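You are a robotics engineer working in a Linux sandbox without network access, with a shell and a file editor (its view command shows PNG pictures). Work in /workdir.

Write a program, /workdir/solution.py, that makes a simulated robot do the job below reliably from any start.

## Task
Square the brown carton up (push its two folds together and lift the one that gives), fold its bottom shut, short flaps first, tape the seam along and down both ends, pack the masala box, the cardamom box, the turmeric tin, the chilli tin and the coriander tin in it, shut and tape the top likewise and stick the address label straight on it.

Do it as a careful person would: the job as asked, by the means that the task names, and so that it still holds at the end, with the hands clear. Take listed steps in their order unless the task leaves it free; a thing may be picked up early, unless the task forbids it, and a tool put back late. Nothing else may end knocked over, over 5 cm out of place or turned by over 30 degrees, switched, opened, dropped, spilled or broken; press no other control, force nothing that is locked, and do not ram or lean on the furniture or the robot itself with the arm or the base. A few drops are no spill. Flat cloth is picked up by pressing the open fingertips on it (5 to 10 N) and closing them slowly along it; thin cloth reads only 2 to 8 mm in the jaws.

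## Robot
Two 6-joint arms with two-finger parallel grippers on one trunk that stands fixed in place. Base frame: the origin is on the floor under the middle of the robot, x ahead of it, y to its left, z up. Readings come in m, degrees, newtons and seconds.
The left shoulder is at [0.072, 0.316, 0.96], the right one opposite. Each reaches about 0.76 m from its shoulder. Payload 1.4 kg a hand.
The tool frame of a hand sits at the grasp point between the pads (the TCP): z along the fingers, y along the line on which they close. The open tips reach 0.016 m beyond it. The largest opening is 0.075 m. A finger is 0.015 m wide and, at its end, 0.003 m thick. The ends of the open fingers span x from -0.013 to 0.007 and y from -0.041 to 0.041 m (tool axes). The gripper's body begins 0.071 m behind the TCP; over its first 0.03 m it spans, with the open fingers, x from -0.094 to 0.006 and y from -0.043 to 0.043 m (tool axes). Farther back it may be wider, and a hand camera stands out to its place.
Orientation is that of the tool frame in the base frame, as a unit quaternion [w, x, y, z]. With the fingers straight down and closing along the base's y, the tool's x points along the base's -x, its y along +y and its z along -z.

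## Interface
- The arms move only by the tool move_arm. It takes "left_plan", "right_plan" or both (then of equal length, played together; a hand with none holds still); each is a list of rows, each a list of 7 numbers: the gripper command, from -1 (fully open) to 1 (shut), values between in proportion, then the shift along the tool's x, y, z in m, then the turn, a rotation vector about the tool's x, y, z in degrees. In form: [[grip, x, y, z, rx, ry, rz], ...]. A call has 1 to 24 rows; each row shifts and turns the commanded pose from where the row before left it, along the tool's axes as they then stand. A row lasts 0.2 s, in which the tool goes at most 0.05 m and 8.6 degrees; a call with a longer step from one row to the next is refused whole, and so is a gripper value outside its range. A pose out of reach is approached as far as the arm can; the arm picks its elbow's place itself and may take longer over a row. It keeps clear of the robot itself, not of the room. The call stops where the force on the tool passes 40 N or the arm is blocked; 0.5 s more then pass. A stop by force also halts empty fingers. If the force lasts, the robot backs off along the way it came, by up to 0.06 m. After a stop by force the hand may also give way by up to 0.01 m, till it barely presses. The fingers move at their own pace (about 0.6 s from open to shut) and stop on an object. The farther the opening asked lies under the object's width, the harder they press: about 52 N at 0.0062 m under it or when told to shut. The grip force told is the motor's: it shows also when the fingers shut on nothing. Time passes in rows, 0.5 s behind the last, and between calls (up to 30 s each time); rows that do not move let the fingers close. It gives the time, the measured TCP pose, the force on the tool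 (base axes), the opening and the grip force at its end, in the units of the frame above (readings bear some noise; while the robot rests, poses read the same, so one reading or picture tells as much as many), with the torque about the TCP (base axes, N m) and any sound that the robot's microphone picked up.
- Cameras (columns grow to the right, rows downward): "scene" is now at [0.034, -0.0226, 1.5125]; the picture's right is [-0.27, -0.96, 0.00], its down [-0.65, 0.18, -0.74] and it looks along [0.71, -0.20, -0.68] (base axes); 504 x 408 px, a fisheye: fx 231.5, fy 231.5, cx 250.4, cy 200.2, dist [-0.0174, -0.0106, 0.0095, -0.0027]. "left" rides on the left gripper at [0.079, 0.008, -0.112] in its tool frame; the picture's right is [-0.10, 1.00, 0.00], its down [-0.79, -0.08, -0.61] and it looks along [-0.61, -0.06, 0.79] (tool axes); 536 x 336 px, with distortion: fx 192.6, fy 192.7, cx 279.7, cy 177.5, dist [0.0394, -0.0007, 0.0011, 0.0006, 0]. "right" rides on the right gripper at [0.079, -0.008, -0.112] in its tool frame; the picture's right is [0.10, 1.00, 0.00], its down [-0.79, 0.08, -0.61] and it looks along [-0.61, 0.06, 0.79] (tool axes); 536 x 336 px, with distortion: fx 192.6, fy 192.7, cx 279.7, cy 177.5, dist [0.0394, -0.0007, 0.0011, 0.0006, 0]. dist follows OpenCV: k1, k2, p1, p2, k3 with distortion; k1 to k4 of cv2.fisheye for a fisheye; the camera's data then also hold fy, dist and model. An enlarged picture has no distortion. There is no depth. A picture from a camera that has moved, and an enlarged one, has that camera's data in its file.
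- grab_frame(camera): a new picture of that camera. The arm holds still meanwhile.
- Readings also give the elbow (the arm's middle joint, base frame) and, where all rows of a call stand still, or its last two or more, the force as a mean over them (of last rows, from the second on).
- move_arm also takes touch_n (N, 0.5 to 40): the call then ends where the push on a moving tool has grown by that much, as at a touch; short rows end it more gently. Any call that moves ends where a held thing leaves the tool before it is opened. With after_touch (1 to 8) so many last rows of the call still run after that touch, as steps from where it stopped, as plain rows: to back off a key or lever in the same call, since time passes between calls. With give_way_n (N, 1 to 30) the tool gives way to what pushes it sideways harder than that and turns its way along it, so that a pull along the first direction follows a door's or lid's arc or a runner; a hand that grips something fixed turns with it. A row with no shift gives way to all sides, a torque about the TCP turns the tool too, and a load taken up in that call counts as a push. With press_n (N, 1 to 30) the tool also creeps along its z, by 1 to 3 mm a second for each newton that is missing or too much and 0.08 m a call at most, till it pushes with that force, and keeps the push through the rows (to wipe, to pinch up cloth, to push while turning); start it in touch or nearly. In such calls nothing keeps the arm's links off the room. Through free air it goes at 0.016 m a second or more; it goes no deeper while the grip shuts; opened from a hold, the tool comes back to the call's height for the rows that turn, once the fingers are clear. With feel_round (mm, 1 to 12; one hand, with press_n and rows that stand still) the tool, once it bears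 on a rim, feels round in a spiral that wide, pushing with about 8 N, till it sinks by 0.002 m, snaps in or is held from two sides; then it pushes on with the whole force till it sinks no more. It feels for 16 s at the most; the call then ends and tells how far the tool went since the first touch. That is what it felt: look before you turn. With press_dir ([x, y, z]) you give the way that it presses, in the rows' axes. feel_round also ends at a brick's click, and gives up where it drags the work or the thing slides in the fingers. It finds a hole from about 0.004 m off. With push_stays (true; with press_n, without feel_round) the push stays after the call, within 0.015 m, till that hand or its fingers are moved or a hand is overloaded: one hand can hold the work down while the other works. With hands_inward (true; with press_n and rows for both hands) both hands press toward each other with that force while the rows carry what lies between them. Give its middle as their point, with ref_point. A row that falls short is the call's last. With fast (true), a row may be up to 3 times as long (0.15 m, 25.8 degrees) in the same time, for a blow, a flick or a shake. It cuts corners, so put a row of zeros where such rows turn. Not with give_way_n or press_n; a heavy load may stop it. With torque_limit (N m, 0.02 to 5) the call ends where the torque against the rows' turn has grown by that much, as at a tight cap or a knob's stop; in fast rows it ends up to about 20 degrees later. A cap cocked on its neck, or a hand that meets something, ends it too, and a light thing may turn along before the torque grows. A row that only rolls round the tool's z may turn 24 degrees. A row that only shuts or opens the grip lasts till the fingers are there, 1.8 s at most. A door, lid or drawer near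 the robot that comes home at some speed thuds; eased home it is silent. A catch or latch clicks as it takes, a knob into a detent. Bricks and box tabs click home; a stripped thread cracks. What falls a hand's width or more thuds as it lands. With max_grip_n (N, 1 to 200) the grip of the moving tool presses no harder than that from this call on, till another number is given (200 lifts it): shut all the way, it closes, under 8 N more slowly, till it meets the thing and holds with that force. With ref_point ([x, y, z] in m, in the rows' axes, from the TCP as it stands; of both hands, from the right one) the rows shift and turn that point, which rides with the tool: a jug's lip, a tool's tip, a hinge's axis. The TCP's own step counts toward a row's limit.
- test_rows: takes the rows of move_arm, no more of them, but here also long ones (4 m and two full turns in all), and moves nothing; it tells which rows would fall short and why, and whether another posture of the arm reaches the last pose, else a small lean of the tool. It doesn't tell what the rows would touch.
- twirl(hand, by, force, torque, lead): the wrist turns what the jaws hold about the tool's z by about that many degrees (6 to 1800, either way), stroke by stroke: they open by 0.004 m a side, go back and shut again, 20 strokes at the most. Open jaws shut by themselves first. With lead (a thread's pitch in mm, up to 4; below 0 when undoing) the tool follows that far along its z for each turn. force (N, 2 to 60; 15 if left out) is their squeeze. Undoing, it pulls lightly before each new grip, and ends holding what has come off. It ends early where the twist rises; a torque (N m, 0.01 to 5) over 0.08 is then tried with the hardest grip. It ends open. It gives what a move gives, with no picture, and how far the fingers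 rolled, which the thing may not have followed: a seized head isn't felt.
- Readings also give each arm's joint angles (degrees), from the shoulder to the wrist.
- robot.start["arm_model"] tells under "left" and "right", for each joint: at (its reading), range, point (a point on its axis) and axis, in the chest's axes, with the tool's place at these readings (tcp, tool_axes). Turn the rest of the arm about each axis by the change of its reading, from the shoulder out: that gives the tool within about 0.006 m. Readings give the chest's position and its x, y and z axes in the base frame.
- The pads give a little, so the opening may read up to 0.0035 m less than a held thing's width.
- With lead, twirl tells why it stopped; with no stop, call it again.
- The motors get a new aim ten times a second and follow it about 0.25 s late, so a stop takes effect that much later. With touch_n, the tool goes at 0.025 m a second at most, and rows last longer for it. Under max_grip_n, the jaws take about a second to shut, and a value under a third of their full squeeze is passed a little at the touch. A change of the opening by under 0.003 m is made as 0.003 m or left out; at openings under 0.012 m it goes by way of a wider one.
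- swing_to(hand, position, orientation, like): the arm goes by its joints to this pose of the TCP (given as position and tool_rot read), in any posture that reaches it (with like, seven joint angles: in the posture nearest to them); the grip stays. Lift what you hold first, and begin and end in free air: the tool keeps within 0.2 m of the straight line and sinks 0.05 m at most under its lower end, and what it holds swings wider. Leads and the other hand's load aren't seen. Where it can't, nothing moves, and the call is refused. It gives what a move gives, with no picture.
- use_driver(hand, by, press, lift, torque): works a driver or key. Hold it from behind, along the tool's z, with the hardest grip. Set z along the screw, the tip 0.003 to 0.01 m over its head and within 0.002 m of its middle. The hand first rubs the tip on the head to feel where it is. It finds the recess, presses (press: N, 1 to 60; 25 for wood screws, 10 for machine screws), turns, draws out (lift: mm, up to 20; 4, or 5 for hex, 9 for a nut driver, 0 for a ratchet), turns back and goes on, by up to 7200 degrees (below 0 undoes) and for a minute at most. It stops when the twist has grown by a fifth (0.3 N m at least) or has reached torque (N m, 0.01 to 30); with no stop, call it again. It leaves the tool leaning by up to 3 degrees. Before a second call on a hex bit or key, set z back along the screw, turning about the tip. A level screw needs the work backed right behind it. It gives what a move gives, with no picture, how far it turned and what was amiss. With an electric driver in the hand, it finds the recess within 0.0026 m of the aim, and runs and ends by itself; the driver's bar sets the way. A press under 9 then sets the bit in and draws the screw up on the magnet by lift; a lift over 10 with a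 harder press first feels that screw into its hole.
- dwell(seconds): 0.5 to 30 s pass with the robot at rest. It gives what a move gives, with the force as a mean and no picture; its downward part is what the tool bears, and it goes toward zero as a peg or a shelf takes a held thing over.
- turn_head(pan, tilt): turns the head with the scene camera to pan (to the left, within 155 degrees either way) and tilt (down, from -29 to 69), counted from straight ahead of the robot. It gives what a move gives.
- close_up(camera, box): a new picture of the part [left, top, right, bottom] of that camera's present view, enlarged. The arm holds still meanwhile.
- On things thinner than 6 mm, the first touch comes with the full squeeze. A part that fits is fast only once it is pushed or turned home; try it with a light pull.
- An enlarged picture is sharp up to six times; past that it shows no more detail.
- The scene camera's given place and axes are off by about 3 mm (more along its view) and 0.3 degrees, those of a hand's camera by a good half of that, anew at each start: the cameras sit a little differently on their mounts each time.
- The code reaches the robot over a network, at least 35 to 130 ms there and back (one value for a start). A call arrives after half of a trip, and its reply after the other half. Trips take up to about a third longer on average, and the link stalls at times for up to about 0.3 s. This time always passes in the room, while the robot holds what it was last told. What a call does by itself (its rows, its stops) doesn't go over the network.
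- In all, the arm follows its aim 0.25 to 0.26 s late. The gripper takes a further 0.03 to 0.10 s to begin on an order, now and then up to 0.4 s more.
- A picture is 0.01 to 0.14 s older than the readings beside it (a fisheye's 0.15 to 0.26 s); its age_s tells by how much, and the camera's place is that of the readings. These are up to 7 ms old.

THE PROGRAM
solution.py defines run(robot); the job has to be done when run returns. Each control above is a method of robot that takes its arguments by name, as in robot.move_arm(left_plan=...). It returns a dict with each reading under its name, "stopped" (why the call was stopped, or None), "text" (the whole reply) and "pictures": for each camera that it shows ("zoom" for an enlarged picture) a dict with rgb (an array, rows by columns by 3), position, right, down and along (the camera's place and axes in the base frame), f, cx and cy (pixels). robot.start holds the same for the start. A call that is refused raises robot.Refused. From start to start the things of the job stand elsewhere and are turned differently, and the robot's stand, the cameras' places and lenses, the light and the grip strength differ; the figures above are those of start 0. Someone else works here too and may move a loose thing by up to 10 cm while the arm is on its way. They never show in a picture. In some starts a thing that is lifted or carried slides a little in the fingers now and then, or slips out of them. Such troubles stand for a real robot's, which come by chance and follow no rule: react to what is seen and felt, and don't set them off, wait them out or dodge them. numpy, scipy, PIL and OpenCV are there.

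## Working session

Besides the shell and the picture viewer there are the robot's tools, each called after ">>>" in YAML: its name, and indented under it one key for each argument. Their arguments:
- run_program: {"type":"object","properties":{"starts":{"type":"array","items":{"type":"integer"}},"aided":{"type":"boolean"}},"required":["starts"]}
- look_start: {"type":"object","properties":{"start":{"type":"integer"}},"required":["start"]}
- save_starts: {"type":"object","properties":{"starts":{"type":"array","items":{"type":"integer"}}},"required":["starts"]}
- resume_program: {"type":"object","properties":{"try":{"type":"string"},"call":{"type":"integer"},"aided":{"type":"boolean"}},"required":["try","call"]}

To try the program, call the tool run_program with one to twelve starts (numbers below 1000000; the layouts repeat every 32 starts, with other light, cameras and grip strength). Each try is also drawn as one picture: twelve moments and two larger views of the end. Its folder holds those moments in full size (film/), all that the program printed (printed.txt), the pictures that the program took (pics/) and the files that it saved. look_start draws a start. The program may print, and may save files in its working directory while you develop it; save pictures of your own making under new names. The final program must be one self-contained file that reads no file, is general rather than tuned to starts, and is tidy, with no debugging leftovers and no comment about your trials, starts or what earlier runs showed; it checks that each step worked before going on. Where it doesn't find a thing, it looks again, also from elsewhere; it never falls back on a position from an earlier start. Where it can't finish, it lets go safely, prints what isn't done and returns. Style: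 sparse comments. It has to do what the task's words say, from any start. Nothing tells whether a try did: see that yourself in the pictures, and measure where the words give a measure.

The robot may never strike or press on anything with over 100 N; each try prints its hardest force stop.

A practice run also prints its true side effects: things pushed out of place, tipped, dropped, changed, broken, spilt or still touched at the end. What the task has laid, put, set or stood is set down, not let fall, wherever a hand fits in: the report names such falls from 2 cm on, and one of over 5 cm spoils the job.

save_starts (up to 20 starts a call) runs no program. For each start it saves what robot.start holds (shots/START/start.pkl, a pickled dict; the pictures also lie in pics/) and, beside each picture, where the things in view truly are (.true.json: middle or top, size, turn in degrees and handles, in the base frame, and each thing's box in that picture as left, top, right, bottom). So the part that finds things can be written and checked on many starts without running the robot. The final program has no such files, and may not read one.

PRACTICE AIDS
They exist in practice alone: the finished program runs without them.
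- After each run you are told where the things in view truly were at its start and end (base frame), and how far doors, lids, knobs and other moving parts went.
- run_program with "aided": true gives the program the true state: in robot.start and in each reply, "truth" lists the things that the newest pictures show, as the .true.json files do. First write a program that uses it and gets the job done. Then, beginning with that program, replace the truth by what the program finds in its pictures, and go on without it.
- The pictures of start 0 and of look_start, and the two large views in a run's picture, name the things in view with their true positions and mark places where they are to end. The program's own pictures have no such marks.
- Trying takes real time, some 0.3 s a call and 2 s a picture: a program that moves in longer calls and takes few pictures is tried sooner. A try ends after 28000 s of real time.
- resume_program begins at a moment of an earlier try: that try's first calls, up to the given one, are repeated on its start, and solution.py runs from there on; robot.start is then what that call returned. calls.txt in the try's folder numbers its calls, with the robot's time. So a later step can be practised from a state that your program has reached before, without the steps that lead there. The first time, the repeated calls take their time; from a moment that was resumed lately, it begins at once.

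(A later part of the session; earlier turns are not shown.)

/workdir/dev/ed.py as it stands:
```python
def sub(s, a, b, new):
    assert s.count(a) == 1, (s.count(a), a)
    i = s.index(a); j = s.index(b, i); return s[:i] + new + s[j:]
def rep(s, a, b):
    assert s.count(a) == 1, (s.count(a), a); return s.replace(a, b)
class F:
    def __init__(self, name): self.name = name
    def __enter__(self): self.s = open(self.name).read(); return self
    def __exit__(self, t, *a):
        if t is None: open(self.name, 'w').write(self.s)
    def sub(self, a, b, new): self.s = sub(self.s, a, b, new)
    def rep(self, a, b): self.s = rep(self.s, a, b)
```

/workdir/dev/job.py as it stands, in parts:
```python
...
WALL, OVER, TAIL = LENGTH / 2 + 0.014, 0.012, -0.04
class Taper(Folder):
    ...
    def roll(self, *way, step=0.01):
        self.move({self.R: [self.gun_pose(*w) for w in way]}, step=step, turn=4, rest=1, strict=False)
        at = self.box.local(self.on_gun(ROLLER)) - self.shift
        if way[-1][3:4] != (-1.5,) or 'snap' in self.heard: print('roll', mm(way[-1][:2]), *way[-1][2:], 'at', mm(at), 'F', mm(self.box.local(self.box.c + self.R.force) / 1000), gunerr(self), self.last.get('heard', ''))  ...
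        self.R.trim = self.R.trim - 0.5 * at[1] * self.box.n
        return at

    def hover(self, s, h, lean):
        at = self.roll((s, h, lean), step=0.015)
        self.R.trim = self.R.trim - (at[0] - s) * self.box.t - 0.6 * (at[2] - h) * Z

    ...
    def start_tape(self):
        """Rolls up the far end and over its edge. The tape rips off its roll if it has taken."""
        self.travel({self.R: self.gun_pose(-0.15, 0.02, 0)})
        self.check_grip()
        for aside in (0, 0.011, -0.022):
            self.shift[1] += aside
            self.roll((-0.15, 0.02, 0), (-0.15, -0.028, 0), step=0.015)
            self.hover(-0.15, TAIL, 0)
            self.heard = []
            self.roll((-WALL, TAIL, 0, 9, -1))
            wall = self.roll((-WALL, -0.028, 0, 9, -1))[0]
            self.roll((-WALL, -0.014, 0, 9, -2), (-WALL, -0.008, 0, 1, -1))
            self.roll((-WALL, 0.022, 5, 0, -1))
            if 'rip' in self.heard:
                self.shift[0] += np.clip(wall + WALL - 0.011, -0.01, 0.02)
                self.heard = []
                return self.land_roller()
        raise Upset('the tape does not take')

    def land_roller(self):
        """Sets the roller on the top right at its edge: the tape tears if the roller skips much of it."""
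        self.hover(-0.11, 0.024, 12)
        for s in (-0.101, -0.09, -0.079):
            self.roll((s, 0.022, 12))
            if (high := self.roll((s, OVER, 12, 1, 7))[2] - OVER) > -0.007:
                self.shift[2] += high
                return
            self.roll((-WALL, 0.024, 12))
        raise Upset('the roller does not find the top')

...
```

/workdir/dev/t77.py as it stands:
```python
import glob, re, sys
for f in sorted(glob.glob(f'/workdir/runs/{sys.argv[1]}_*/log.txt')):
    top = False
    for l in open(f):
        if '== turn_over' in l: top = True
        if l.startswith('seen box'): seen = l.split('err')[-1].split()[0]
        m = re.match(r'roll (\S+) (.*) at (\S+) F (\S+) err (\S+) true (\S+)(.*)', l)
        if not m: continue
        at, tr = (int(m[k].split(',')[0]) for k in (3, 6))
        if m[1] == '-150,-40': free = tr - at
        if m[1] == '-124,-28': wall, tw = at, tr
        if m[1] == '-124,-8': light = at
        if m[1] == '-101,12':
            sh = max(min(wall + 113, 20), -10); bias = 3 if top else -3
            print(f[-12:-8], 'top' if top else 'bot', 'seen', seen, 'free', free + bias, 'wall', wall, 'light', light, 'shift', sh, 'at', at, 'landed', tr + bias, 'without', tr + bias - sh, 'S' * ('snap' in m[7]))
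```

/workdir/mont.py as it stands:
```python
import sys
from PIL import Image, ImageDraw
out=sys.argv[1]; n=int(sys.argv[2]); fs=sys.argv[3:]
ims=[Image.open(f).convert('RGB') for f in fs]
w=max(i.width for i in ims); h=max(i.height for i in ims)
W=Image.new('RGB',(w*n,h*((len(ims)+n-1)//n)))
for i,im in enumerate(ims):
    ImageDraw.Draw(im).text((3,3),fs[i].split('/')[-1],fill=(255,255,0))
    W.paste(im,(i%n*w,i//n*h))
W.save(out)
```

```bash
cd /workdir/dev; cp job.py old/job_c17a.py; python3 - <<'EOF'
from ed import *
with F('job.py') as f:
    f.rep("""            wall = self.roll((-WALL, -0.028, 0, 9, -1))[0]
""","""            wall = self.roll((-WALL, -0.028, 0, 9, -1))[0]
""")
    f.rep("self.shift[0] += np.clip(wall + WALL - 0.011, -0.01, 0.02)","self.shift[0] += np.clip(wall + WALL - 0.028, 0, 0.02)")
    f.rep("""        self.hover(-0.11, 0.024, 12)
        for s in (-0.101, -0.09, -0.079):""","""        self.hover(-0.114, 0.024, 12)
        for s in (-0.105, -0.094, -0.083):""")
EOF
cd /workdir; python3 dev/t77.py 133; ./sm 133 | cut -c1-220
```

```text
t110 bot seen -4,2 free 6 wall -98 light -119 shift 15 at -96 landed -85 without -100 S
t111 bot seen -4,3 free 6 wall -111 light -125 shift 2 at -96 landed -91 without -93 
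t112 bot seen -5,2 free 6 wall -103 light -120 shift 10 at -97 landed -86 without -96 S
t112 bot seen -5,5 free 5 wall -109 light -126 shift 4 at -96 landed -91 without -95 
t113 bot seen -6,2 free 7 wall -99 light -116 shift 14 at -97 landed -82 without -96 S
t113 bot seen -4,2 free 6 wall -108 light -124 shift 5 at -96 landed -90 without -95 
t113 top seen 1,-1 free 4 wall -106 light -115 shift 7 at -97 landed -103 without -110 
t115 bot seen -4,3 free 3 wall -112 light -123 shift 1 at -96 landed -97 without -98 
t115 top seen 1,-1 free 4 wall -111 light -124 shift 2 at -99 landed -97 without -99 
t116 bot seen -4,2 free 7 wall -106 light -122 shift 7 at -98 landed -93 without -100 
t116 top seen 1,-1 free 5 wall -110 light -124 shift 3 at -102 landed -102 without -105 
t117 bot seen -3,3 free 7 wall -105 light -120 shift 8 at -95 landed -89 without -97 S
t117 bot seen -3,4 free 10 wall -118 light -128 shift -5 at -97 landed -98 without -93 
t117 top seen 3,-2 free 7 wall -117 light -127 shift -4 at -96 landed -98 without -94 
t118 bot seen -5,1 free 6 wall -109 light -124 shift 4 at -97 landed -95 without -99 
t118 top seen 2,-3 free 0 wall -110 light -124 shift 3 at -96 landed -94 without -97 
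t119 bot seen -3,2 free 4 wall -100 light -117 shift 13 at -95 landed -85 without -98 S
t119 bot seen -1,4 free 4 wall -112 light -124 shift 1 at -97 landed -98 without -99 
t119 top seen 0,0 free 5 wall -111 light -123 shift 2 at -98 landed -99 without -101 
t120 bot seen -4,3 free 5 wall -114 light -122 shift -1 at -96 landed -98 without -97 
t120 top seen 1,-2 free 4 wall -114 light -124 shift -1 at -96 landed -99 without -98 
t138 bot seen -3,3 free 4 wall -106 light -122 shift 7 at -97 landed -91 without -98 
t138 bot seen -1,5 free 3 wall -109 light -122 shift 4 at -95 landed -95 without -99 
## 133_start110
=square@82;=park_gun@98;=stand_tube@115;=crease_flaps@162;=shut_short@198;=shut_bottom@236; TIGHT route right [ 0.026 -0.009 -0.009] take_gun;AGAIN the seam is not taped;UPSET lay_tape the tape gun has slid in the finger
## 133_start111
=square@102;=park_gun@118;=stand_tube@134;=crease_flaps@172;=shut_short@210;=shut_bottom@245;=tape_seam@319;POSTURE on end;=turn_over@349;=spread_flaps@369;=pack@469;AGAIN moved;AGAIN moved; TIGHT route left [ 0.027 -0.0
## 133_start112
=square@103;=park_gun@120;=stand_tube@136;=crease_flaps@171;=shut_short@208;=shut_bottom@244;AGAIN the seam is not taped;=tape_seam@399;POSTURE on end;=turn_over@433;=spread_flaps@453;UPSET pack_one 1 (left hand): the he
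## 133_start113
 [t=196.1] STOP 11 (right hand): force at 40 N ;UPSET overbend 11 (right hand): force at 40 N ; [t=204.5] heard: thud;=square@158;=park_gun@173;=stand_tube@187;=crease_flaps@223;=shut_short@262;=shut_bottom@300;AGAIN the
## 133_start114
=square@105;=park_gun@120;=stand_tube@135;=crease_flaps@174;UPSET nip (1,) a short flap was missed; TIGHT route right [ 0.021 -0.01 -0.01 ] steer_box; [t=559.1] STOP 11 (right hand): force at 41 N ;UPSET steer_box 11 (ri
## 133_start115
UPSET the cardamom box was missed;=square@127;=park_gun@144;=stand_tube@159;=crease_flaps@196;=shut_short@234;=shut_bottom@274;=tape_seam@348;POSTURE upside down;POSTURE on end;=turn_over@405;=spread_flaps@428; TIGHT rou
## 133_start116
UPSET the turmeric tin was missed;UPSET the turmeric tin was missed;=square@119;=park_gun@135;=stand_tube@153;=crease_flaps@189;=shut_short@229;=shut_bottom@267;=tape_seam@343;POSTURE on end;=turn_over@375;=spread_flaps@
## 133_start117
UPSET 1 (left hand): the held thing left the tool;=square@139;=park_gun@156;=stand_tube@172;=crease_flaps@211;=shut_short@249;=shut_bottom@290;AGAIN the seam is not taped;=tape_seam@440;POSTURE on end;=turn_over@473;=spr
## 133_start118
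=square@120;=park_gun@136;=stand_tube@153;=crease_flaps@204;=shut_short@240;=shut_bottom@276;=tape_seam@352;POSTURE on end;=turn_over@385;=spread_flaps@405;=pack@510;=shut_top@553;=tape_seam2@640;=return_gun@655;=turn_bo
## 133_start119
=square@119;=park_gun@136;=stand_tube@153;=crease_flaps@178;=shut_short@216;=shut_bottom@253;AGAIN the seam is not taped;=tape_seam@405;POSTURE on end;=turn_over@438;=spread_flaps@458; TIGHT route left [ 0.024 -0.007 -0.
## 133_start120
=square@105;=park_gun@122;=stand_tube@137;=crease_flaps@173;=shut_short@209;=shut_bottom@246; [t=678.7] right hand out of reach, : row 1 (row 1: the arm can't take that pose from this posture; short by 0.0 m and 3.0 de;U
## 133_start138
=square@107;=park_gun@125;=stand_tube@140;=crease_flaps@176;=shut_short@216;=shut_bottom@252;AGAIN the seam is not taped; [t=777.4] heard: thud;UPSET lay_tape 11 (right hand): the held thing left the tool;AGAIN the seam 
```

```bash
cd /workdir; cat lg1; cat sm; cat dev/e1.py; cat dev/mk.sh; ./lg1 133 111 'shut_top' 80 | cut -c1-240
```

```text
#!/bin/bash
# usage: lg1 RUN START [from pattern] [lines]
sed -n "/${3:-.}/,\$p" /workdir/runs/$1_start$2/log.txt | sed 's/array//g; s/np.float64//g; s/brown carton /bc /g; s/=-0/=0/g; s/  */ /g; s/(the readings.*//' | cut -c1-170 | head -${4:-60}
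#!/bin/bash
# usage: sm RUN : troubles of each try
for d in /workdir/runs/$1_*; do echo "## ${d##*/}"; grep "UPSET\|AGAIN\|TIGHT\|^==\|STOP\|FAILED\|POSTURE [uo][pn][s ]\|thud\|^fetch\|out of reach" $d/log.txt | grep -v "as much as was asked\|^ *\[t=[0-9.]*\] STOP.*held thing left" | sed 's/ t=[0-9]* cpu.*//; s/^== /=/; s/ @/@/; s/stopped in row//; s/the force on the tool passed its limit/force/; s/approached as far as the arm can//; s/(the readings.*//; s/; the commanded.*//; s/  */ /g' | cut -c1-125 | tr '\n' ';' | sed 's/=survey[^;]*;//'; echo; done
ALL = ['survey', 'square', 'park_gun', 'stand_tube', 'crease_flaps', 'shut_short', 'shut_bottom', 'tape_seam', 'turn_over', 'spread_flaps', 'pack', 'shut_top', 'tape_seam2', 'return_gun', 'turn_box', 'take_label', 'stick_label']
def run(robot):
    stages(Job(robot), ALL, LAST)
#!/bin/bash
cd /workdir/dev; cat base.py see.py job.py dbg.py "$@" > /workdir/solution.py; python3 -m py_compile /workdir/solution.py; python3 -m pyflakes /workdir/solution.py 2>/dev/null
FAILED shut_top the short flaps do not fold
 T: bc 479,78,792/-31/90
```

```bash
cd /workdir; ./lg1 133 111 '== pack' 70; ls runs/133_start111 | tail -30
```

```text
== pack @469 t=1045 cpu=123
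 reached l t1059 245,128,894 e -3,2,0 F 1,0,2 gap 0.0
 reached r t1059 530,-65,896 e 3,1,3 F 0,-1,3 gap 0.0
 T: bbf=90 bc 486,83,792/-31/90 btf=-27 fbf=90 lbf=90 ltf=25 rbf=90
short [([ 0.065, -0.009, -0.022]), ([-0.065, -0.012, -0.028])]
 T: bbf=90 bc 496,77,792/-32/90 btf=-27 ftf=-28 ltf=3 rtf=-38
seen box 458,10 148,0,6,-24,-26,-28 err 3,-2 0.2 90
AGAIN moved
 reached l t1094 303,92,894 e -2,1,-1 F 0,0,1 gap 0.0
 reached r t1094 584,-96,895 e -1,0,1 F -2,0,2 gap 0.0
 T: bbf=90 bc 545,50,792/-30/90 btf=-27 fbf=90 lbf=90 ltf=25 rbf=90
short [([ 0.062, -0.009, -0.024]), ([-0.064, -0.012, -0.027])]
 T: bbf=90 bc 548,48,792/-31/90 btf=-27 ftf=-28 ltf=3 rtf=-38
seen box 512,-19 150,0,15,-22,-26,-28 err 3,-2 0.8 90
AGAIN moved
 TIGHT route left [ 0.027 -0.006 -0.006] steer_box
 pinch l t1130 538,58,823 e 13,18,-9 F 9,11,2 gap 0.0
 pinch r t1130 472,-98,826 e -11,-14,-17 F -12,-16,8 gap 0.0
 T: bc 543,48,792/-27/90
 steered l t1133 469,90,823 e 20,15,-9 F 9,10,2 gap 0.0
 steered r t1133 403,-65,822 e -5,-19,-24 F 1,-11,0 gap 0.0
 T: bc 475,79,792/-25/90
seen box 435,15 148,0,15,-22,-26,-28 err -4,5 -7.0 90
seen box 443,10 155,0,18,-24,-15,-28 err 4,0 0.2 90
 reached l t1161 280,77,895 e -1,6,-1 F 0,0,2 gap 0.0
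 reached r t1161 579,-78,893 e -3,2,0 F 1,1,2 gap 0.0
 T: bbf=90 bc 524,58,792/-24/90 btf=-26 fbf=90 lbf=90 ltf=25 rbf=90
short [([ 0.064, -0.009, -0.024]), ([-0.064, -0.012, -0.025])]
 T: bbf=90 bc 524,57,792/-24/90 btf=-26 ftf=-17 ltf=3 rtf=-38
seen box 496,-14 156,0,14,-20,-16,-27 err 3,-1 0.4 90
AGAIN moved
 pinch l t1196 516,70,823 e 8,16,-11 F 8,12,1 gap 0.0
 pinch r t1196 465,-96,827 e -7,-14,-14 F -10,-16,7 gap 0.0
 T: bc 524,55,792/-24/90
 steered l t1199 472,91,822 e 19,11,-11 F 9,8,0 gap 0.0
 steered r t1199 401,-65,822 e -8,-18,-23 F 0,-12,1 gap 0.0
 T: bc 480,75,792/-30/90
seen box 435,15 148,0,14,-20,-16,-27 err -6,6 -3.0 90
seen box 442,7 151,0,15,-25,-16,-24 err 1,-2 -0.0 90
 reached l t1231 280,87,892 e -4,6,-2 F 0,0,1 gap 0.0
 reached r t1231 571,-91,896 e -4,2,3 F -2,0,2 gap 0.0
 T: bbf=90 bc 528,51,792/-27/90 btf=-24 fbf=90 lbf=90 ltf=24 rbf=90
short [([ 0.062, -0.01 , -0.023]), ([-0.067, -0.011, -0.027])]
 T: bbf=90 bc 529,50,792/-27/90 btf=-24 ftf=-17 ltf=3 rtf=-38
seen box 496,-19 153,0,12,-21,-16,-26 err 2,-1 -0.3 90
AGAIN moved
 pinch l t1269 527,63,824 e 16,17,-9 F 9,12,1 gap 0.0
 pinch r t1269 462,-96,830 e -8,-11,-12 F -12,-16,7 gap 0.0
 T: bc 532,50,792/-28/90
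 steered l t1272 477,91,823 e 25,13,-9 F 10,8,0 gap 0.0
 steered r t1272 400,-60,824 e -9,-13,-21 F -1,-13,2 gap 0.0
 T: bc 482,77,792/-32/90
seen box 435,15 148,0,12,-21,-16,-26 err -5,3 -1.0 90
seen box 442,11 149,0,13,-25,-16,-23 err 2,-2 0.3 90
FAILED shut_top the short flaps do not fold
 T: bc 479,78,792/-31/90
p062_sight_held.png
p063_see_box.pkl
p063_see_box.png
p064_see_goods.pkl
p064_see_goods.png
p065_pick.pkl
p065_pick.png
p066_sight_held.pkl
p066_sight_held.png
p067_see_box.pkl
p067_see_box.png
p068_see_box.pkl
p068_see_box.png
p069_see_box.pkl
p069_see_box.png
p070_see_box.pkl
p070_see_box.png
p071_see_box.pkl
p071_see_box.png
p072_see_box.pkl
p072_see_box.png
p073_see_box.pkl
p073_see_box.png
p074_see_box.pkl
p074_see_box.png
p075_stages.pkl
p075_stages.png
pics
printed.txt
solution.py
```

```bash
cd /workdir; cat dev/dbg.py
```

```text
# ---- development helpers ----
from PIL import Image
import pickle, time, glob, sys
np.set_printoptions(precision=4, suppress=True, linewidth=200)
NPIC = [0]
def shot(b, v, reply=None):
    NPIC[0] += 1
    f = sys._getframe(2); names = []
    while f and len(names) < 1:
        if f.f_code.co_name not in ('search', 'find', '<lambda>', 'look', 'glance'): names.append(f.f_code.co_name)
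        f = f.f_back
    name = 'p%03d_%s' % (NPIC[0], names[0])
    Image.fromarray(v.rgb).save(name + '.png')
    if reply and reply.get('truth'): b.last['truth'] = reply['truth']
    d = {k: getattr(v, k) for k in ('o', 'R', 'K', 'fisheye', 'dist', 'blue')}
    d.update(truth=reply and reply.get('truth'), q=(b.L.q, b.R.q), gap=(b.L.gap, b.R.gap), free=np.packbits(v.free > 0))
    pickle.dump(d, open(name + '.pkl', 'wb'))
PEEK = (); ZEROS = None
def st(b, tag, *arms):
    if tag in PEEK: b.look((arms or (b.R,))[0].p - 0.05 * Z, 85)
    for a in arms or (b.L, b.R):
        print('  ', tag, a.name[0], 't%.0f' % b.last['t'], mm(a.p), 'e', mm(a.p - a.cp), 'F', mm(a.force / 1000), 'gap %.1f' % (1000 * a.gap))
def tr(b, *keys):
    out = []
    for t in b.last.get('truth') or []:
        n = t['name'].replace('brown carton ', '')
        if 'now' in t and 'now' in keys and not (abs(t['now']) < 2.5 or 'wall' in n and abs(t['now'] - 90) < 3.5): out.append('%s=%.0f' % (''.join(w[0] for w in n.split()), t['now']))
        elif t['name'] in keys: out.append('%s %s/%.0f/%s' % (n, mm(t.get('centre', t.get('top'))), t.get('yaw'), t.get('tilt')))
    if out: print('   T:', ' '.join(sorted(out)))
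def thing(b, name):
    for t in b.last.get('truth') or []:
        if t['name'] == name: return t
def err(b, name, pose):
    t = thing(b, name if name not in ('flat', 'tube', 'box') else 'brown carton'); more = ''
    if not t: return print('seen', name, np.round(pose, 3)) if 'gun' not in name else None
    c, yaw = np.array(t['centre']), t['yaw']
    if name in ('flat', 'tube'):
        yaw += 90; c = c - 0.075 * yawed(yaw) @ Y
        w = thing(b, 'brown carton left wall') or thing(b, 'brown carton right wall'); more = w and w['now']
    if name == 'address label': yaw += 90
    if name == 'box':
        d = min((s * 0.0765 * yawed(yaw - pose[3]) @ Y for s in (1, -1)), key=lambda d: np.linalg.norm((c + d)[:2] - pose[:2])); c = c + d; more = t['tilt']
    e = (1000 * (pose[:2] - c[:2])).round()
    if name not in ('box', 'tube', 'flat'):
        if np.abs(e).max() < 5.5 and ('tin' in name or abs(wrap(pose[2] - yaw, 180)) < 6): return
    print('seen', name, mm(pose[:2]), mm(pose[2:] / 1000), 'err', mm(e / 1000), round(wrap(pose[2] - yaw, 180), 1), more)
def truebox(b):
    t = thing(b, 'brown carton')
    if not t: return b.box
    c = np.array(t['centre']); k = min((t['yaw'], t['yaw'] + 180), key=lambda a: abs(wrap(a - b.box.yaw)))
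    n = yawed(k - 90) @ X
    c = min((c + s * 0.0765 * n for s in (1, -1)), key=lambda p: np.linalg.norm((p - b.box.c)[:2]))
    return Box(*c[:2], k, b.box.c[2])
def gunerr(b):
    g = thing(b, 'red tape gun')
    if not g: return ''
    c, h = np.array(g['centre']), np.array(g['handles'][0])
    ec, eh = c - b.on_gun(vec(0, 0, 0.029)), h - b.on_gun(vec(-0.0927, -0.0178, 0.029))
    e = ec + 1.5 * (ec - eh)
    return 'err ' + mm(b.box.local(b.box.c + e)) + ' true ' + mm(truebox(b).local(b.on_gun(ROLLER) + e))
def gunseen(b):
    t = thing(b, 'red tape gun'); p, G = gun_frame(b.gun)
    if t:
        e = (p + G @ (0, 0, 0.029) - t['centre'], p + G @ (-0.0927, -0.0178, 0.029) - t['handles'][0])
        if np.abs(e).max() > 0.006 or len(b.gun) > 3: print('seen gun', b.gun.round(3), 'err', mm(e[0]), mm(e[1]), 'tilt', t.get('tilt'), round(np.degrees(np.arccos(G[2, 2]))))
def mm(v): return ','.join('%d' % round(1000 * x) for x in v)
def intrue(b, name, s, w):
    t = thing(b, name)
    if t: print('   inside', name, mm(truebox(b).local(np.array(t['centre'])) - (s, w, -0.077)), round(wrap(t['yaw'] - b.box.yaw, 180)), t.get('tilt'))
_take = Body.take
_KNOWN = ('stopped', 'text', 'truth', 'pictures', 'chest', 'head pan', '_position', '_tool_rot', '_contact_force', '_mean force', '_wrist_torque', '_finger_gap', '_gripper_force', '_joint angles', '_elbow', 'joints allow', 'stops so far')
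def _logtake(self, r):
    for k in r:
        if k != 't' and not any(s in k for s in _KNOWN) and not (k == 'heard' and set(r[k].split(', ')) == {'rip'}): print('   [t=%s] %s: %s' % (r.get('t'), k, r[k]))
    if r.get('stopped'): print('   [t=%s] STOP %s' % (r.get('t'), r['stopped'].split(';')[0].split('(the read')[0]))
    return _take(self, r)
Body.take = _logtake
_route = Body.route
def _logroute(self, arm, goal, gap, **k):
    self.lack = 0, 0
    way = _route(self, arm, goal, gap, **k)
    if self.lack[0] > 0.007: print('   LACK route', arm.name, mm(self.lack[:1]), sys._getframe(2).f_code.co_name)
    Q = np.vstack([np.linspace(a, b, 2 + int(np.abs(b - a).max() / 0.07)) for a, b in zip(way, way[1:])])
    r = self.room(arm, Q, gap)
    if r.min() < min(r[0], r[-1], 0.015) - 0.006 or r[-1] < -0.004: print('   TIGHT route', arm.name, r[[0, r.argmin(), -1]].round(3), sys._getframe(2).f_code.co_name)
    return way
Body.route = _logroute
class Counted:
    def __init__(self, robot): self.__dict__.update(real=robot, n=0)
    def __getattr__(self, k):
        v = getattr(self.real, k)
        if k in ('start', 'Refused'): return v
        def call(*a, **kw):
            self.n += 1
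            return v(*a, **kw)
        return call
def _key(b): return np.r_[b.last['t'] * 0.002, b.last['left_position'], b.last['right_position']]
def mark(b, name):
    b.go(b.R)
    d = {k: v for k, v in b.__dict__.items() if k not in ('robot', 'L', 'R', 'last', 'whole', 'box', 'picture')}
    d['whole'] = {k: getattr(b.whole, k) for k in ('o', 'R', 'K', 'fisheye', 'dist', 'blue', 'rgb')}
    if getattr(b, 'box', None): d['box'] = (*b.box.c[:2], b.box.yaw, b.box.c[2])
    arms = [{k: getattr(x, k) for k in ('cp', 'cR', 'sent', 'trim', 'twist', 'grip', 'load', 'zeros')} for x in (b.L, b.R)]
    pickle.dump((_key(b), name, d, arms, b.robot.n), open('mark_%03d_%s.pkl' % (b.robot.n, name), 'wb'))
    print('== %s @%d t=%.0f cpu=%.0f' % (name, b.robot.n, b.last['t'], time.process_time()))
def resume(b):
    b.robot = Counted(b.robot)
    if b.last['t'] < 0.5: return None
    best = min(((np.abs(m[0] - _key(b)).sum(), i, m) for i, m in enumerate(pickle.load(open(f, 'rb')) for f in sorted(glob.glob('/workdir/runs/*/mark_*.pkl'))[::-1][:500])), key=lambda k: (round(k[0], 3), k[1]))
    _, name, d, arms, b.robot.n = best[2]
    w = Picture.__new__(Picture); w.__dict__.update(d['whole']); d['whole'] = w
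    if 'box' in d: d['box'] = Box(*d['box'])
    d['blocks']['trunk'] = b.blocks['trunk']
    if 'box' in d and d['box'].c[2] < 0.87: d['box'].c[2] = RIM
    b.__dict__.update(d); b.note_card(*b.card)
    for x, s in zip((b.L, b.R), arms):
        x.__dict__.update(s)
        if 'zeros' in s: x.rezero(x.zeros); x.read(b.last)
        elif ZEROS: x.rezero(np.radians(ZEROS[x.name])); x.read(b.last); x.cp, x.cR = x.sent = x.truly(*x.sent)
    print('resumed after', name, round(best[0], 4))
    if name in ('crease_flaps', 'shut_short', 'spread_flaps'):
        b.see_box(b.box.c[2], tuple(b.flaps)); b.true_tube(tuple(b.flaps))
    return name
import builtins
LOG = open('log.txt', 'w')
def print(*a, **k):
    builtins.print(*a, file=LOG, flush=True)
def stages(b, names, last=None):
    done = resume(b)
    for name in names[names.index(done) + 1 if done else 0:]:
        try: getattr(b, name.rstrip('0123456789'))()
        except (Failed, Upset) as e:
            builtins.print('FAILED', name, e); print('FAILED', name, e); b.look(vec(0.42, 0, 0.8), 110); tr(b, 'now', 'brown carton'); return
        mark(b, name)
        if name == last: return
```

```bash
cd /workdir; ./lg1 133 111 '== turn_over' 22; python3 mont.py /tmp/m.png 2 runs/133_start111/p067_see_box.png runs/133_start111/p068_see_box.png
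```

```text
== turn_over @349 t=814 cpu=103
 reached l t828 470,63,910 e -1,3,6 F 0,0,4 gap 0.0
 reached r t828 408,-22,906 e -3,-4,-1 F -1,0,1 gap 0.0
 spread l t832 504,133,873 e 0,-12,14 F -6,-2,9 gap 0.0
 spread r t832 375,-79,880 e 13,16,17 F 0,2,8 gap 0.0
 T: bbf=90 bc 473,95,792/-31/90 btf=-58 fbf=90 ftf=-60 rtf=-5
 reached l t846 358,63,906 e -1,6,0 F 0,0,1 gap 0.0
 reached r t846 486,-37,906 e -4,-2,-1 F 0,0,0 gap 0.0
 spread l t850 304,88,877 e 22,-18,14 F 3,-1,7 gap 0.0
 spread r t850 566,-78,866 e 4,7,6 F -1,0,5 gap 0.0
 T: bc 465,99,792/-32/90 btf=-27 ftf=-29 lbf=94 ltf=-43 rbf=96 rtf=-78
seen box 397,50 148,0,-20,-28,-26,-28 err 1,-1 0.5 90
== spread_flaps @369 t=867 cpu=110
slot masala box -57,-33 1000
hover masala box 20 2 3 0
 grip l t878 572,335,770 e 4,3,2 F -1,0,1 gap 46.0
held 7,-3 8,-2,-13
 put l t893 433,-8,785 e -2,2,3 F -1,0,1 gap 45.8
 inside masala box 2,1,4 2 4
seen box 395,46 148,0,-20,-26,-26,-28 err 1,-1 0.0 90
slot cardamom box -57,33 14
hover cardamom box 20 -5 5 -2
```

View /tmp/m.png

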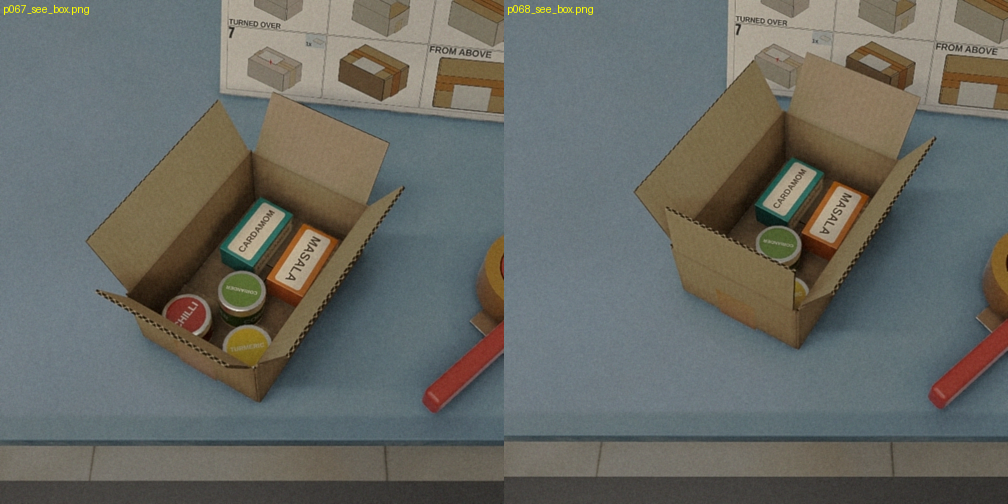

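```bash
cd /workdir; for s in 111 112 113 115 116 117 118 119 120; do echo "# $s"; ./lg1 133 $s '== turn_over' 200 | grep -A2 'spread l' | grep -v '^--' | tail -3 | tr '\n' ' '; echo; ./lg1 133 $s '== pack' 16 | grep -B1 -A2 '^short' | grep -v '^short' | tr '\n' ' '; echo; done | sed 's/gap 0.0//g; s/[blrf]bf=[0-9]* //g'; grep -n "def box_shape" -A22 dev/see.py; grep -n "def find_box" -A32 dev/see.py; grep -n "^LENGTH\|^FLAP" dev/see.py
```

```text
# 111
 spread l t850 304,88,877 e 22,-18,14 F 3,-1,7   spread r t850 566,-78,866 e 4,7,6 F -1,0,5   T: bc 465,99,792/-32/90 btf=-27 ftf=-29 ltf=-43 rtf=-78 
 T: bc 486,83,792/-31/90 btf=-27 ltf=25  T: bc 496,77,792/-32/90 btf=-27 ftf=-28 ltf=3 rtf=-38 seen box 458,10 148,0,6,-24,-26,-28 err 3,-2 0.2 90 --  T: bc 545,50,792/-30/90 btf=-27 ltf=25  T: bc 548,48,792/-31/90 btf=-27 ftf=-28 ltf=3 rtf=-38 seen box 512,-19 150,0,15,-22,-26,-28 err 3,-2 0.8 90 
# 112
 spread l t966 296,84,876 e 16,-12,14 F 2,0,5   spread r t966 565,-84,868 e 3,9,8 F 0,1,5   T: bc 466,86,792/-30/90 btf=-23 ftf=-28 ltf=-58 rtf=-77 

# 113
 spread l t1064 304,91,877 e 19,-11,14 F 2,0,5   spread r t1064 568,-79,866 e 2,7,6 F -6,-2,2   T: bc 470,93,792/-31/90 btf=-23 ftf=-27 ltf=-54 rtf=-80 
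 T: bc 470,123,792/-28/90 btf=-23 ltf=117 rtf=124  T: bc 470,123,792/-28/90 btf=-23 ftf=-27 ltf=60 rtf=64 seen box 435,54 153,0,16,48,-26,-23 err 1,-1 0.6 90 
# 115
 spread l t960 306,85,877 e 20,-15,15 F 3,-2,6   spread r t960 572,-78,866 e 3,9,6 F -6,0,4   T: bc 473,92,792/-30/90 btf=-27 ftf=-40 ltf=-49 rtf=-80 
 T: bc 475,92,792/-29/90 btf=-27 ltf=114 rtf=116  T: bc 475,92,792/-29/90 btf=-27 ftf=-40 ltf=59 rtf=60 seen box 440,25 151,0,15,38,-41,-28 err 2,0 0.2 90 
# 116
 spread l t848 303,86,877 e 18,-13,15 F 4,-1,6   spread r t848 566,-80,866 e -1,8,6 F -2,0,5   T: bc 472,94,792/-31/90 btf=-30 ftf=-33 ltf=-55 rtf=-78 
 T: bc 477,66,792/-37/90 btf=-30 ltf=114 rtf=118  T: bc 477,66,792/-37/90 btf=-30 ftf=-32 ltf=58 rtf=61 seen box 431,4 143,0,12,55,-32,-30 err 0,-1 0.2 90 
# 117
 spread l t1066 301,95,879 e 19,-13,16 F 3,-1,5   spread r t1066 562,-75,867 e 0,8,7 F -2,0,5   T: bc 465,96,792/-31/90 btf=-29 ftf=-37 ltf=-51 rtf=-76 
 T: bc 467,77,792/-31/90 btf=-28 ltf=114 rtf=116  T: bc 467,77,792/-31/90 btf=-28 ftf=-37 ltf=59 rtf=60 seen box 431,11 150,0,14,50,-34,-30 err 3,0 0.6 90 
# 118
 spread l t910 298,89,877 e 18,-13,15 F 2,-1,5   spread r t910 564,-78,868 e 2,8,8 F -1,0,4   T: bc 466,94,792/-31/90 btf=-24 ftf=-28 ltf=-58 rtf=-76 
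 T: bc 479,75,792/-33/90 btf=-24 ltf=117 rtf=115  T: bc 479,75,792/-33/90 btf=-24 ftf=-28 ltf=60 rtf=59 seen box 440,9 148,0,9,45,-28,-26 err 2,-1 0.9 90 
# 119
 spread l t968 304,80,876 e 22,-19,14 F 3,-1,6   spread r t968 570,-77,867 e 5,10,7 F -1,0,4   T: bc 467,89,792/-31/90 btf=-24 ftf=-27 ltf=-50 rtf=-78 
 T: bc 471,94,792/-31/90 btf=-24 ltf=118 rtf=118  T: bc 471,94,792/-31/90 btf=-24 ftf=-27 ltf=61 rtf=60 seen box 434,28 149,0,9,40,-25,-26 err 2,0 0.5 90 
# 120
 spread l t868 304,80,879 e 22,-19,17 F 4,-1,6   spread r t868 566,-81,870 e 1,8,10 F -5,0,5   T: bc 470,91,792/-31/90 btf=-31 ltf=-44 rtf=-74 
 T: bc 471,81,792/-36/90 btf=-31 ltf=117 rtf=117  T: bc 471,81,792/-36/90 btf=-31 ftf=-41 ltf=60 rtf=60 seen box 427,17 145,0,0,55,-40,-30 err 1,-2 0.6 90 --  T: bc 471,81,792/-36/90 btf=-31 ltf=118 rtf=115  T: bc 471,81,792/-36/90 btf=-31 ftf=-41 ltf=63 rtf=63 seen box 427,17 145,0,15,55,-40,-30 err 1,-2 0.6 90 
378:def box_shape(pose, rim):
379-    """The standing carton: x, y, yaw, its shear, and how far the flaps lean in (short left and right, long far and near)."""
380-    long, short = (LENGTH / 2 + 0.002) * X, yawed(-pose[3]) @ Y * -(WIDTH / 2 + 0.002)
381-    parts = [] if rim > TABLE + 0.15 else [np.array([i * long + j * short for i in (-1, 1) for j in (-1, 1)])]
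382-    for angle, middle, half in zip(pose[4:], (long, -long, short, -short), (short, -short, -long, long)):
383-        s, c = sincos(min(angle, 90))
384-        lean, top = FLAP * (c * Z - s * unit(np.cross(Z, half))), (rim - TABLE) * Z
385-        parts.append(np.array([middle + k * half + h for k in (-1, 1) for h in (0 * Z, top)]))
386-        parts.append(np.array([middle + k * half + top + h for k in (-0.98, 0.98) for h in (0 * Z, lean)]))
387-    return placed(parts, pose)
388-
389-
390-def carton_score(pic):
391-    return (2 * np.clip(pic.card(), 0, 1) - np.clip(pic.val / 0.15 - 0.6, 0, 1) - 2 * pic.coloured(-20, 18, 0.5)).astype(np.float32)
392-
393-
394-def upended_shape(pose):
395-    """The carton on its end, open toward the robot."""
396-    return placed([CORNERS * (FLAP + HEIGHT, WIDTH + 0.004, LENGTH + 0.004)], pose, TABLE + LENGTH / 2)
397-
398-
399-def find_upended(pic, near):
400-    score = carton_score(pic)
406:def find_box(pic, near, rim, flaps, span=45):
407-    score = carton_score(pic)
408-    loose = max(flaps[:2]) < 55 and rim > TABLE + 0.15
409-    places = [near, *carton_places(pic, score, (rim + TABLE) / 2 + 0.02, near)]
410-    guesses = [(*p[:2], near[2] + turn, shear, *flaps) for p in places for turn in range(-span, span + 1, 15) for shear in (0, -30, 30)[:1 + 2 * loose]]
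411-    pose = pic.fit(score, lambda x: box_shape(x, rim), guesses, (0.012, 0.012, 5, 6 * loose, 0, 0, 0, 0), 3, 1 + span // 15)
412-    guesses = [pose] + [(*pose[:6], a, b) for a in (0, 25, 50) for b in (0, 25, 50) if min(flaps[:2]) > 60 > max(flaps[2:])]
413-    pose = pic.fit(score, lambda x: box_shape(x, rim), guesses, (0.004, 0.004, 2, 2 * loose, *(10 * (a < 60) for a in flaps)), 4, 3)
414-    pose[2] = near[2] + wrap(pose[2] - near[2], 180)
415-    return pose if pic.share(score, box_shape(pose, rim)) > 0.5 else None
416-
417-
418-def flaps_raised(pic, pose, rim):
419-    """How much cardboard shows where each long flap would stick out, if it had sprung back."""
420-    shut, far, near = (pic.mask(box_shape((*pose, 0, 90, 90, *flaps), rim)) for flaps in ((90, 90), (47, 90), (90, 47)))
421-    around = (cv2.dilate(shut, np.ones((7, 7), np.uint8)) == 0) * pic.free
422-    return [(np.clip(pic.card(), 0, 1) * around * up).sum() / ((around * up).sum() + 20) for up in (far, near)]
423-
424-
425-def tape_along(pic, pose, rim):
426-    """How much richer in colour the seam is than the flaps beside it, at seven places."""
427-    def colour(s, w):
428-        return pic.share(pic.sat, placed([CORNERS * (0.02, 0.016, 0) + (s, w, 0.003)], pose, rim))
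429-
430-    return np.array([colour(s, 0) - (colour(s, 0.055) + colour(s, -0.055)) / 2 for s in np.linspace(-0.098, 0.098, 7)])
431-
432-
433-def evenly_lit(pic, parts):
434-    dark, bright = np.percentile(pic.val[pic.mask(parts) > 0], (20, 90))
435-    return dark > 0.8 * bright
436-
437-
438-def find_label_near(pic, near):
3:LENGTH, WIDTH, HEIGHT, FLAP = 0.22, 0.15, 0.101, 0.076
```

```bash
cd /workdir; ./lg1 133 110 '== shut_bottom' 400 | grep -v '^roll\|^ pin\|^raised' | cut -c1-150 | head -60; echo; ./lg1 133 138 '== shut_bottom' 400 | grep -v '^roll' | cut -c1-150 | head -90
```

```text
== shut_bottom @236 t=570 cpu=72
 TIGHT route right [ 0.026 -0.009 -0.009] take_gun
gun hover (([2., 2., 0.]), (0.1))
 gun r t588 341,-204,769 e 0,0,2 F 0,1,3 gap 21.7
same grip 0.95
 [t=600.8] STOP stopped in row 12 (right hand): the force on the tool changed by as much as was asked
touch -2 err 1,3,-2 true -66,-153,-167
sight 1,0,-2 0.98 err 2,1,-2 true -64,-163,-124
seen box 452,5 153,0,90,90,90,90 err -4,2 -0.0 90
same grip 0.97
 [t=640.8] heard: snap, rip
 [t=682.4] heard: snap
same grip 0.96
same grip 0.96
 laid r t709 346,-204,769 e 0,-5,3 F -2,0,5 gap 21.7
seen box 451,12 152,0,90,90,90,90 err -4,2 0.0 90
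taped [0.1 0.36 0.36 0.36 0.36 0.37 0.36] 0.23
AGAIN the seam is not taped
gun hover (([1., 3., 0.]), (-0.1))
 gun r t737 342,-205,770 e -1,-1,3 F 1,2,3 gap 21.7
same grip 0.2
grip [-83. -18.] 13.5
UPSET lay_tape the tape gun has slid in the fingers
same grip 0.97
 [t=755.6] heard: thud
 [t=755.6] STOP stopped in row 16 (right hand): the held thing left the tool
seen box 451,12 152,0,90,90,90,90 err -4,2 -0.1 90
taped [0.11 0.35 0.36 0.36 0.36 0.37 0.36] 0.22
AGAIN the seam is not taped
fallen [ 0.405 0.074 295.8 -48.6 135. 0. ] [-1.5 1.1 -0.7]
fallen [ 0.515 0.005 165.6 -31.9 60. 0.015] [-1.5 1.07 -0.7 ]
FAILED tape_seam the tape gun is not to be seen
 T: bc 491,78,866/152/90

== shut_bottom @252 t=553 cpu=48
 pinch l t566 473,88,896 e 11,22,-12 F 6,12,4 gap 0.0
 pinch r t566 428,-74,909 e -11,-16,-11 F -7,-15,5 gap 0.0
 T: bc 487,78,866/159/90
 steered l t568 465,67,895 e 24,20,-10 F 6,12,3 gap 0.0
 steered r t568 381,-76,902 e -18,-19,-20 F -1,-12,4 gap 0.0
 T: bc 477,55,866/144/90
seen box 423,-8 142,0,90,90,46,49 err -6,0 -1.0 90
seen box 427,-8 144,0,90,90,46,54 err -2,1 0.5 90
fallen [ 0.362 -0.233 314.3 9.5 4.5 0. ] [ 1.16 0.67 -0.51]
gun hover (([-0., -3., -0.]), (-0.5))
 gun r t596 334,-223,769 e 1,-1,2 F 0,-1,3 gap 21.9
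same grip 0.97
 [t=608.7] STOP stopped in row 14 (right hand): the force on the tool changed by as much as was asked
touch 0 err 3,4,0 true -64,-142,-167
sight 3,4,0 0.9 err 5,3,-1 true -61,-153,-122
 pin l t627 359,43,928 e 33,-28,22 F 3,-2,22 gap 74.2
seen box 426,-5 144,0,90,90,90,90 err -3,3 0.6 90
raised [0. 0.]
same grip 0.98
 pin l t665 459,56,927 e -7,-30,35 F -1,0,18 gap 40.0
 [t=691.0] heard: snap
same grip 0.98
same grip 0.97
 laid r t716 328,-223,769 e -1,-3,3 F 0,0,-1 gap 21.9
seen box 424,-3 145,0,90,90,90,90 err -2,1 0.9 90
raised [0. 0.]
taped [-0.25 -0.27 0.35 0.35 0.36 0.36 0.36] 0.25
AGAIN the seam is not taped
gun hover (([-1., -2., -0.]), (0.1))
 gun r t743 327,-221,768 e 0,0,1 F -1,-1,1 gap 21.9
same grip 0.96
 [t=756.8] STOP stopped in row 13 (right hand): the force on the tool changed by as much as was asked
touch -1 err 3,4,-2 true -67,-144,-167
sight 3,1,-1 0.88 err 4,2,-2 true -61,-152,-122
 pin l t773 350,49,929 e 17,-16,18 F -1,2,22 gap 74.8
seen box 424,-2 144,0,90,90,90,90 err -1,4 -0.0 90
raised [0. 0.]
 [t=777.4] heard: thud
 [t=777.4] STOP stopped in row 11 (right hand): the held thing left the tool
UPSET lay_tape stopped in row 11 (right hand): the held thing left the tool; the commanded pose is now the measured one
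seen box 425,-5 145,0,90,90,90,90 err 0,1 1.0 90
raised [0.72 0.01]
taped [ 0.36 -0.27 0.35 0.35 0.36 0.36 0.36] 0.27
AGAIN the seam is not taped
fallen [ 0.408 0.043 302.45 -38.8 123. 0. ] [-1.5 1.13 -0.7 ]
 TIGHT route left [ 0.026 -0.005 -0.005] steer_box
 pinch l t808 461,72,895 e 19,21,-9 F 5,12,3 gap 0.0
 pinch r t808 381,-74,905 e -23,-22,-17 F -11,-12,5 gap 0.0
 T: bc 472,58,866/144/90
 steered l t812 448,203,895 e 26,23,-9 F 8,8,-1 gap 0.0
 steered r t812 369,57,906 e -20,-28,-21 F -9,-14,0 gap 0.0
 T: bc 461,188,866/144/90
seen box 410,125 145,0,90,90,90,90 err -2,3 -0.0 90
seen box 408,123 145,0,90,90,90,90 err -4,1 0.1 90
AGAIN the tape gun is not in its place
 drawn r t847 322,-218,813 e -2,-2,-3 F 4,0,-1 gap 0.0
AGAIN the tape gun is not in its place
gun move [ 0.384 -0.252 132.7 ] [ 0.375 -0.24 -45. ] 1 -3.83 1.0
gun hover (([-7., -5., 0.]), (-0.8))
 gun r t863 457,-306,767 e 2,1,1 F -1,1,3 gap 21.9
 laid r t879 305,-195,767 e 3,-3,2 F -1,1,6 gap 21.9
 pinch l t906 446,201,899 e 24,22,-8 F 8,14,4 gap 0.0
 pinch r t906 363,59,905 e -25,-23,-20 F -10,-15,3 gap 0.0
 T: bc 459,187,866/145/90
 steered l t910 472,89,899 e 25,20,-8 F 1,13,2 gap 0.0
 steered r t910 401,-59,901 e -17,-15,-19 F -3,-7,1 gap 0.0
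 T: bc 485,77,866/150/90
seen box 435,8 152,0,90,90,90,90 err -9,1 0.0 90
seen box 442,9 152,0,90,90,90,90 err -2,2 0.5 90
gun hover (([-1., -3., -0.]), (0.5))
 gun r t935 330,-219,768 e -3,-1,1 F 0,-1,2 gap 21.9
same grip 0.96
 [t=949.2] STOP stopped in row 12 (right hand): the force on the tool changed by as much as was asked
touch -3 err 2,4,-3 true -63,-143,-167
sight 3,0,-3 0.91 err 1,1,-4 true -63,-152,-125
 pin l t963 365,50,931 e 14,-14,17 F -2,3,22 gap 74.8
seen box 442,9 151,0,90,90,90,90 err -1,5 -1.2 90
raised [0.31 0.09]
 pin l t974 363,48,932 e 9,-6,14 F -3,3,21 gap 74.8
seen box 440,9 151,0,90,90,90,90 err -1,5 -0.4 90
raised [0.59 0.05]
 pin l t986 369,64,931 e 15,-9,17 F -3,3,21 gap 74.8
seen box 439,6 151,0,90,90,90,90 err -1,3 -0.3 90
raised [0.68 0.01]
UPSET lay_tape the long flaps cannot be held down
same grip 0.95
same grip 0.96
 laid r t1007 335,-224,767 e 3,-3,1 F -2,1,6 gap 21.9
seen box 435,7 152,0,90,90,90,90 err -3,1 0.2 90
```

```bash
cd /workdir; ls runs/133_start138/*.png | tail -32 | xargs -n1 basename | tr '\n' ' '; cd runs/133_start138; python3 ../../mont.py /tmp/m.png 3 $(ls p*_see_box.png | tail -15 | sed -n '2p;3p;4p;9p;10p;15p')
```

```text
p050_sight_roller.png p051_see_box.png p052_see_box.png p053_see_gun.png p054_see_box.png p055_see_gun.png p056_see_gun.png p057_take_gun.png p058_see_gun.png p059_see_box.png p060_take_gun.png p061_in_hand.png p062_in_hand.png p063_sight_roller.png p064_see_box.png p065_see_box.png p066_see_box.png p067_in_hand.png p068_in_hand.png p069_see_box.png p070_see_gun.png p071_take_gun.png p072_in_hand.png p073_in_hand.png p074_sight_roller.png p075_see_box.png p076_see_box.png p077_in_hand.png p078_in_hand.png p079_in_hand.png p080_see_box.png p081_stages.png 
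```

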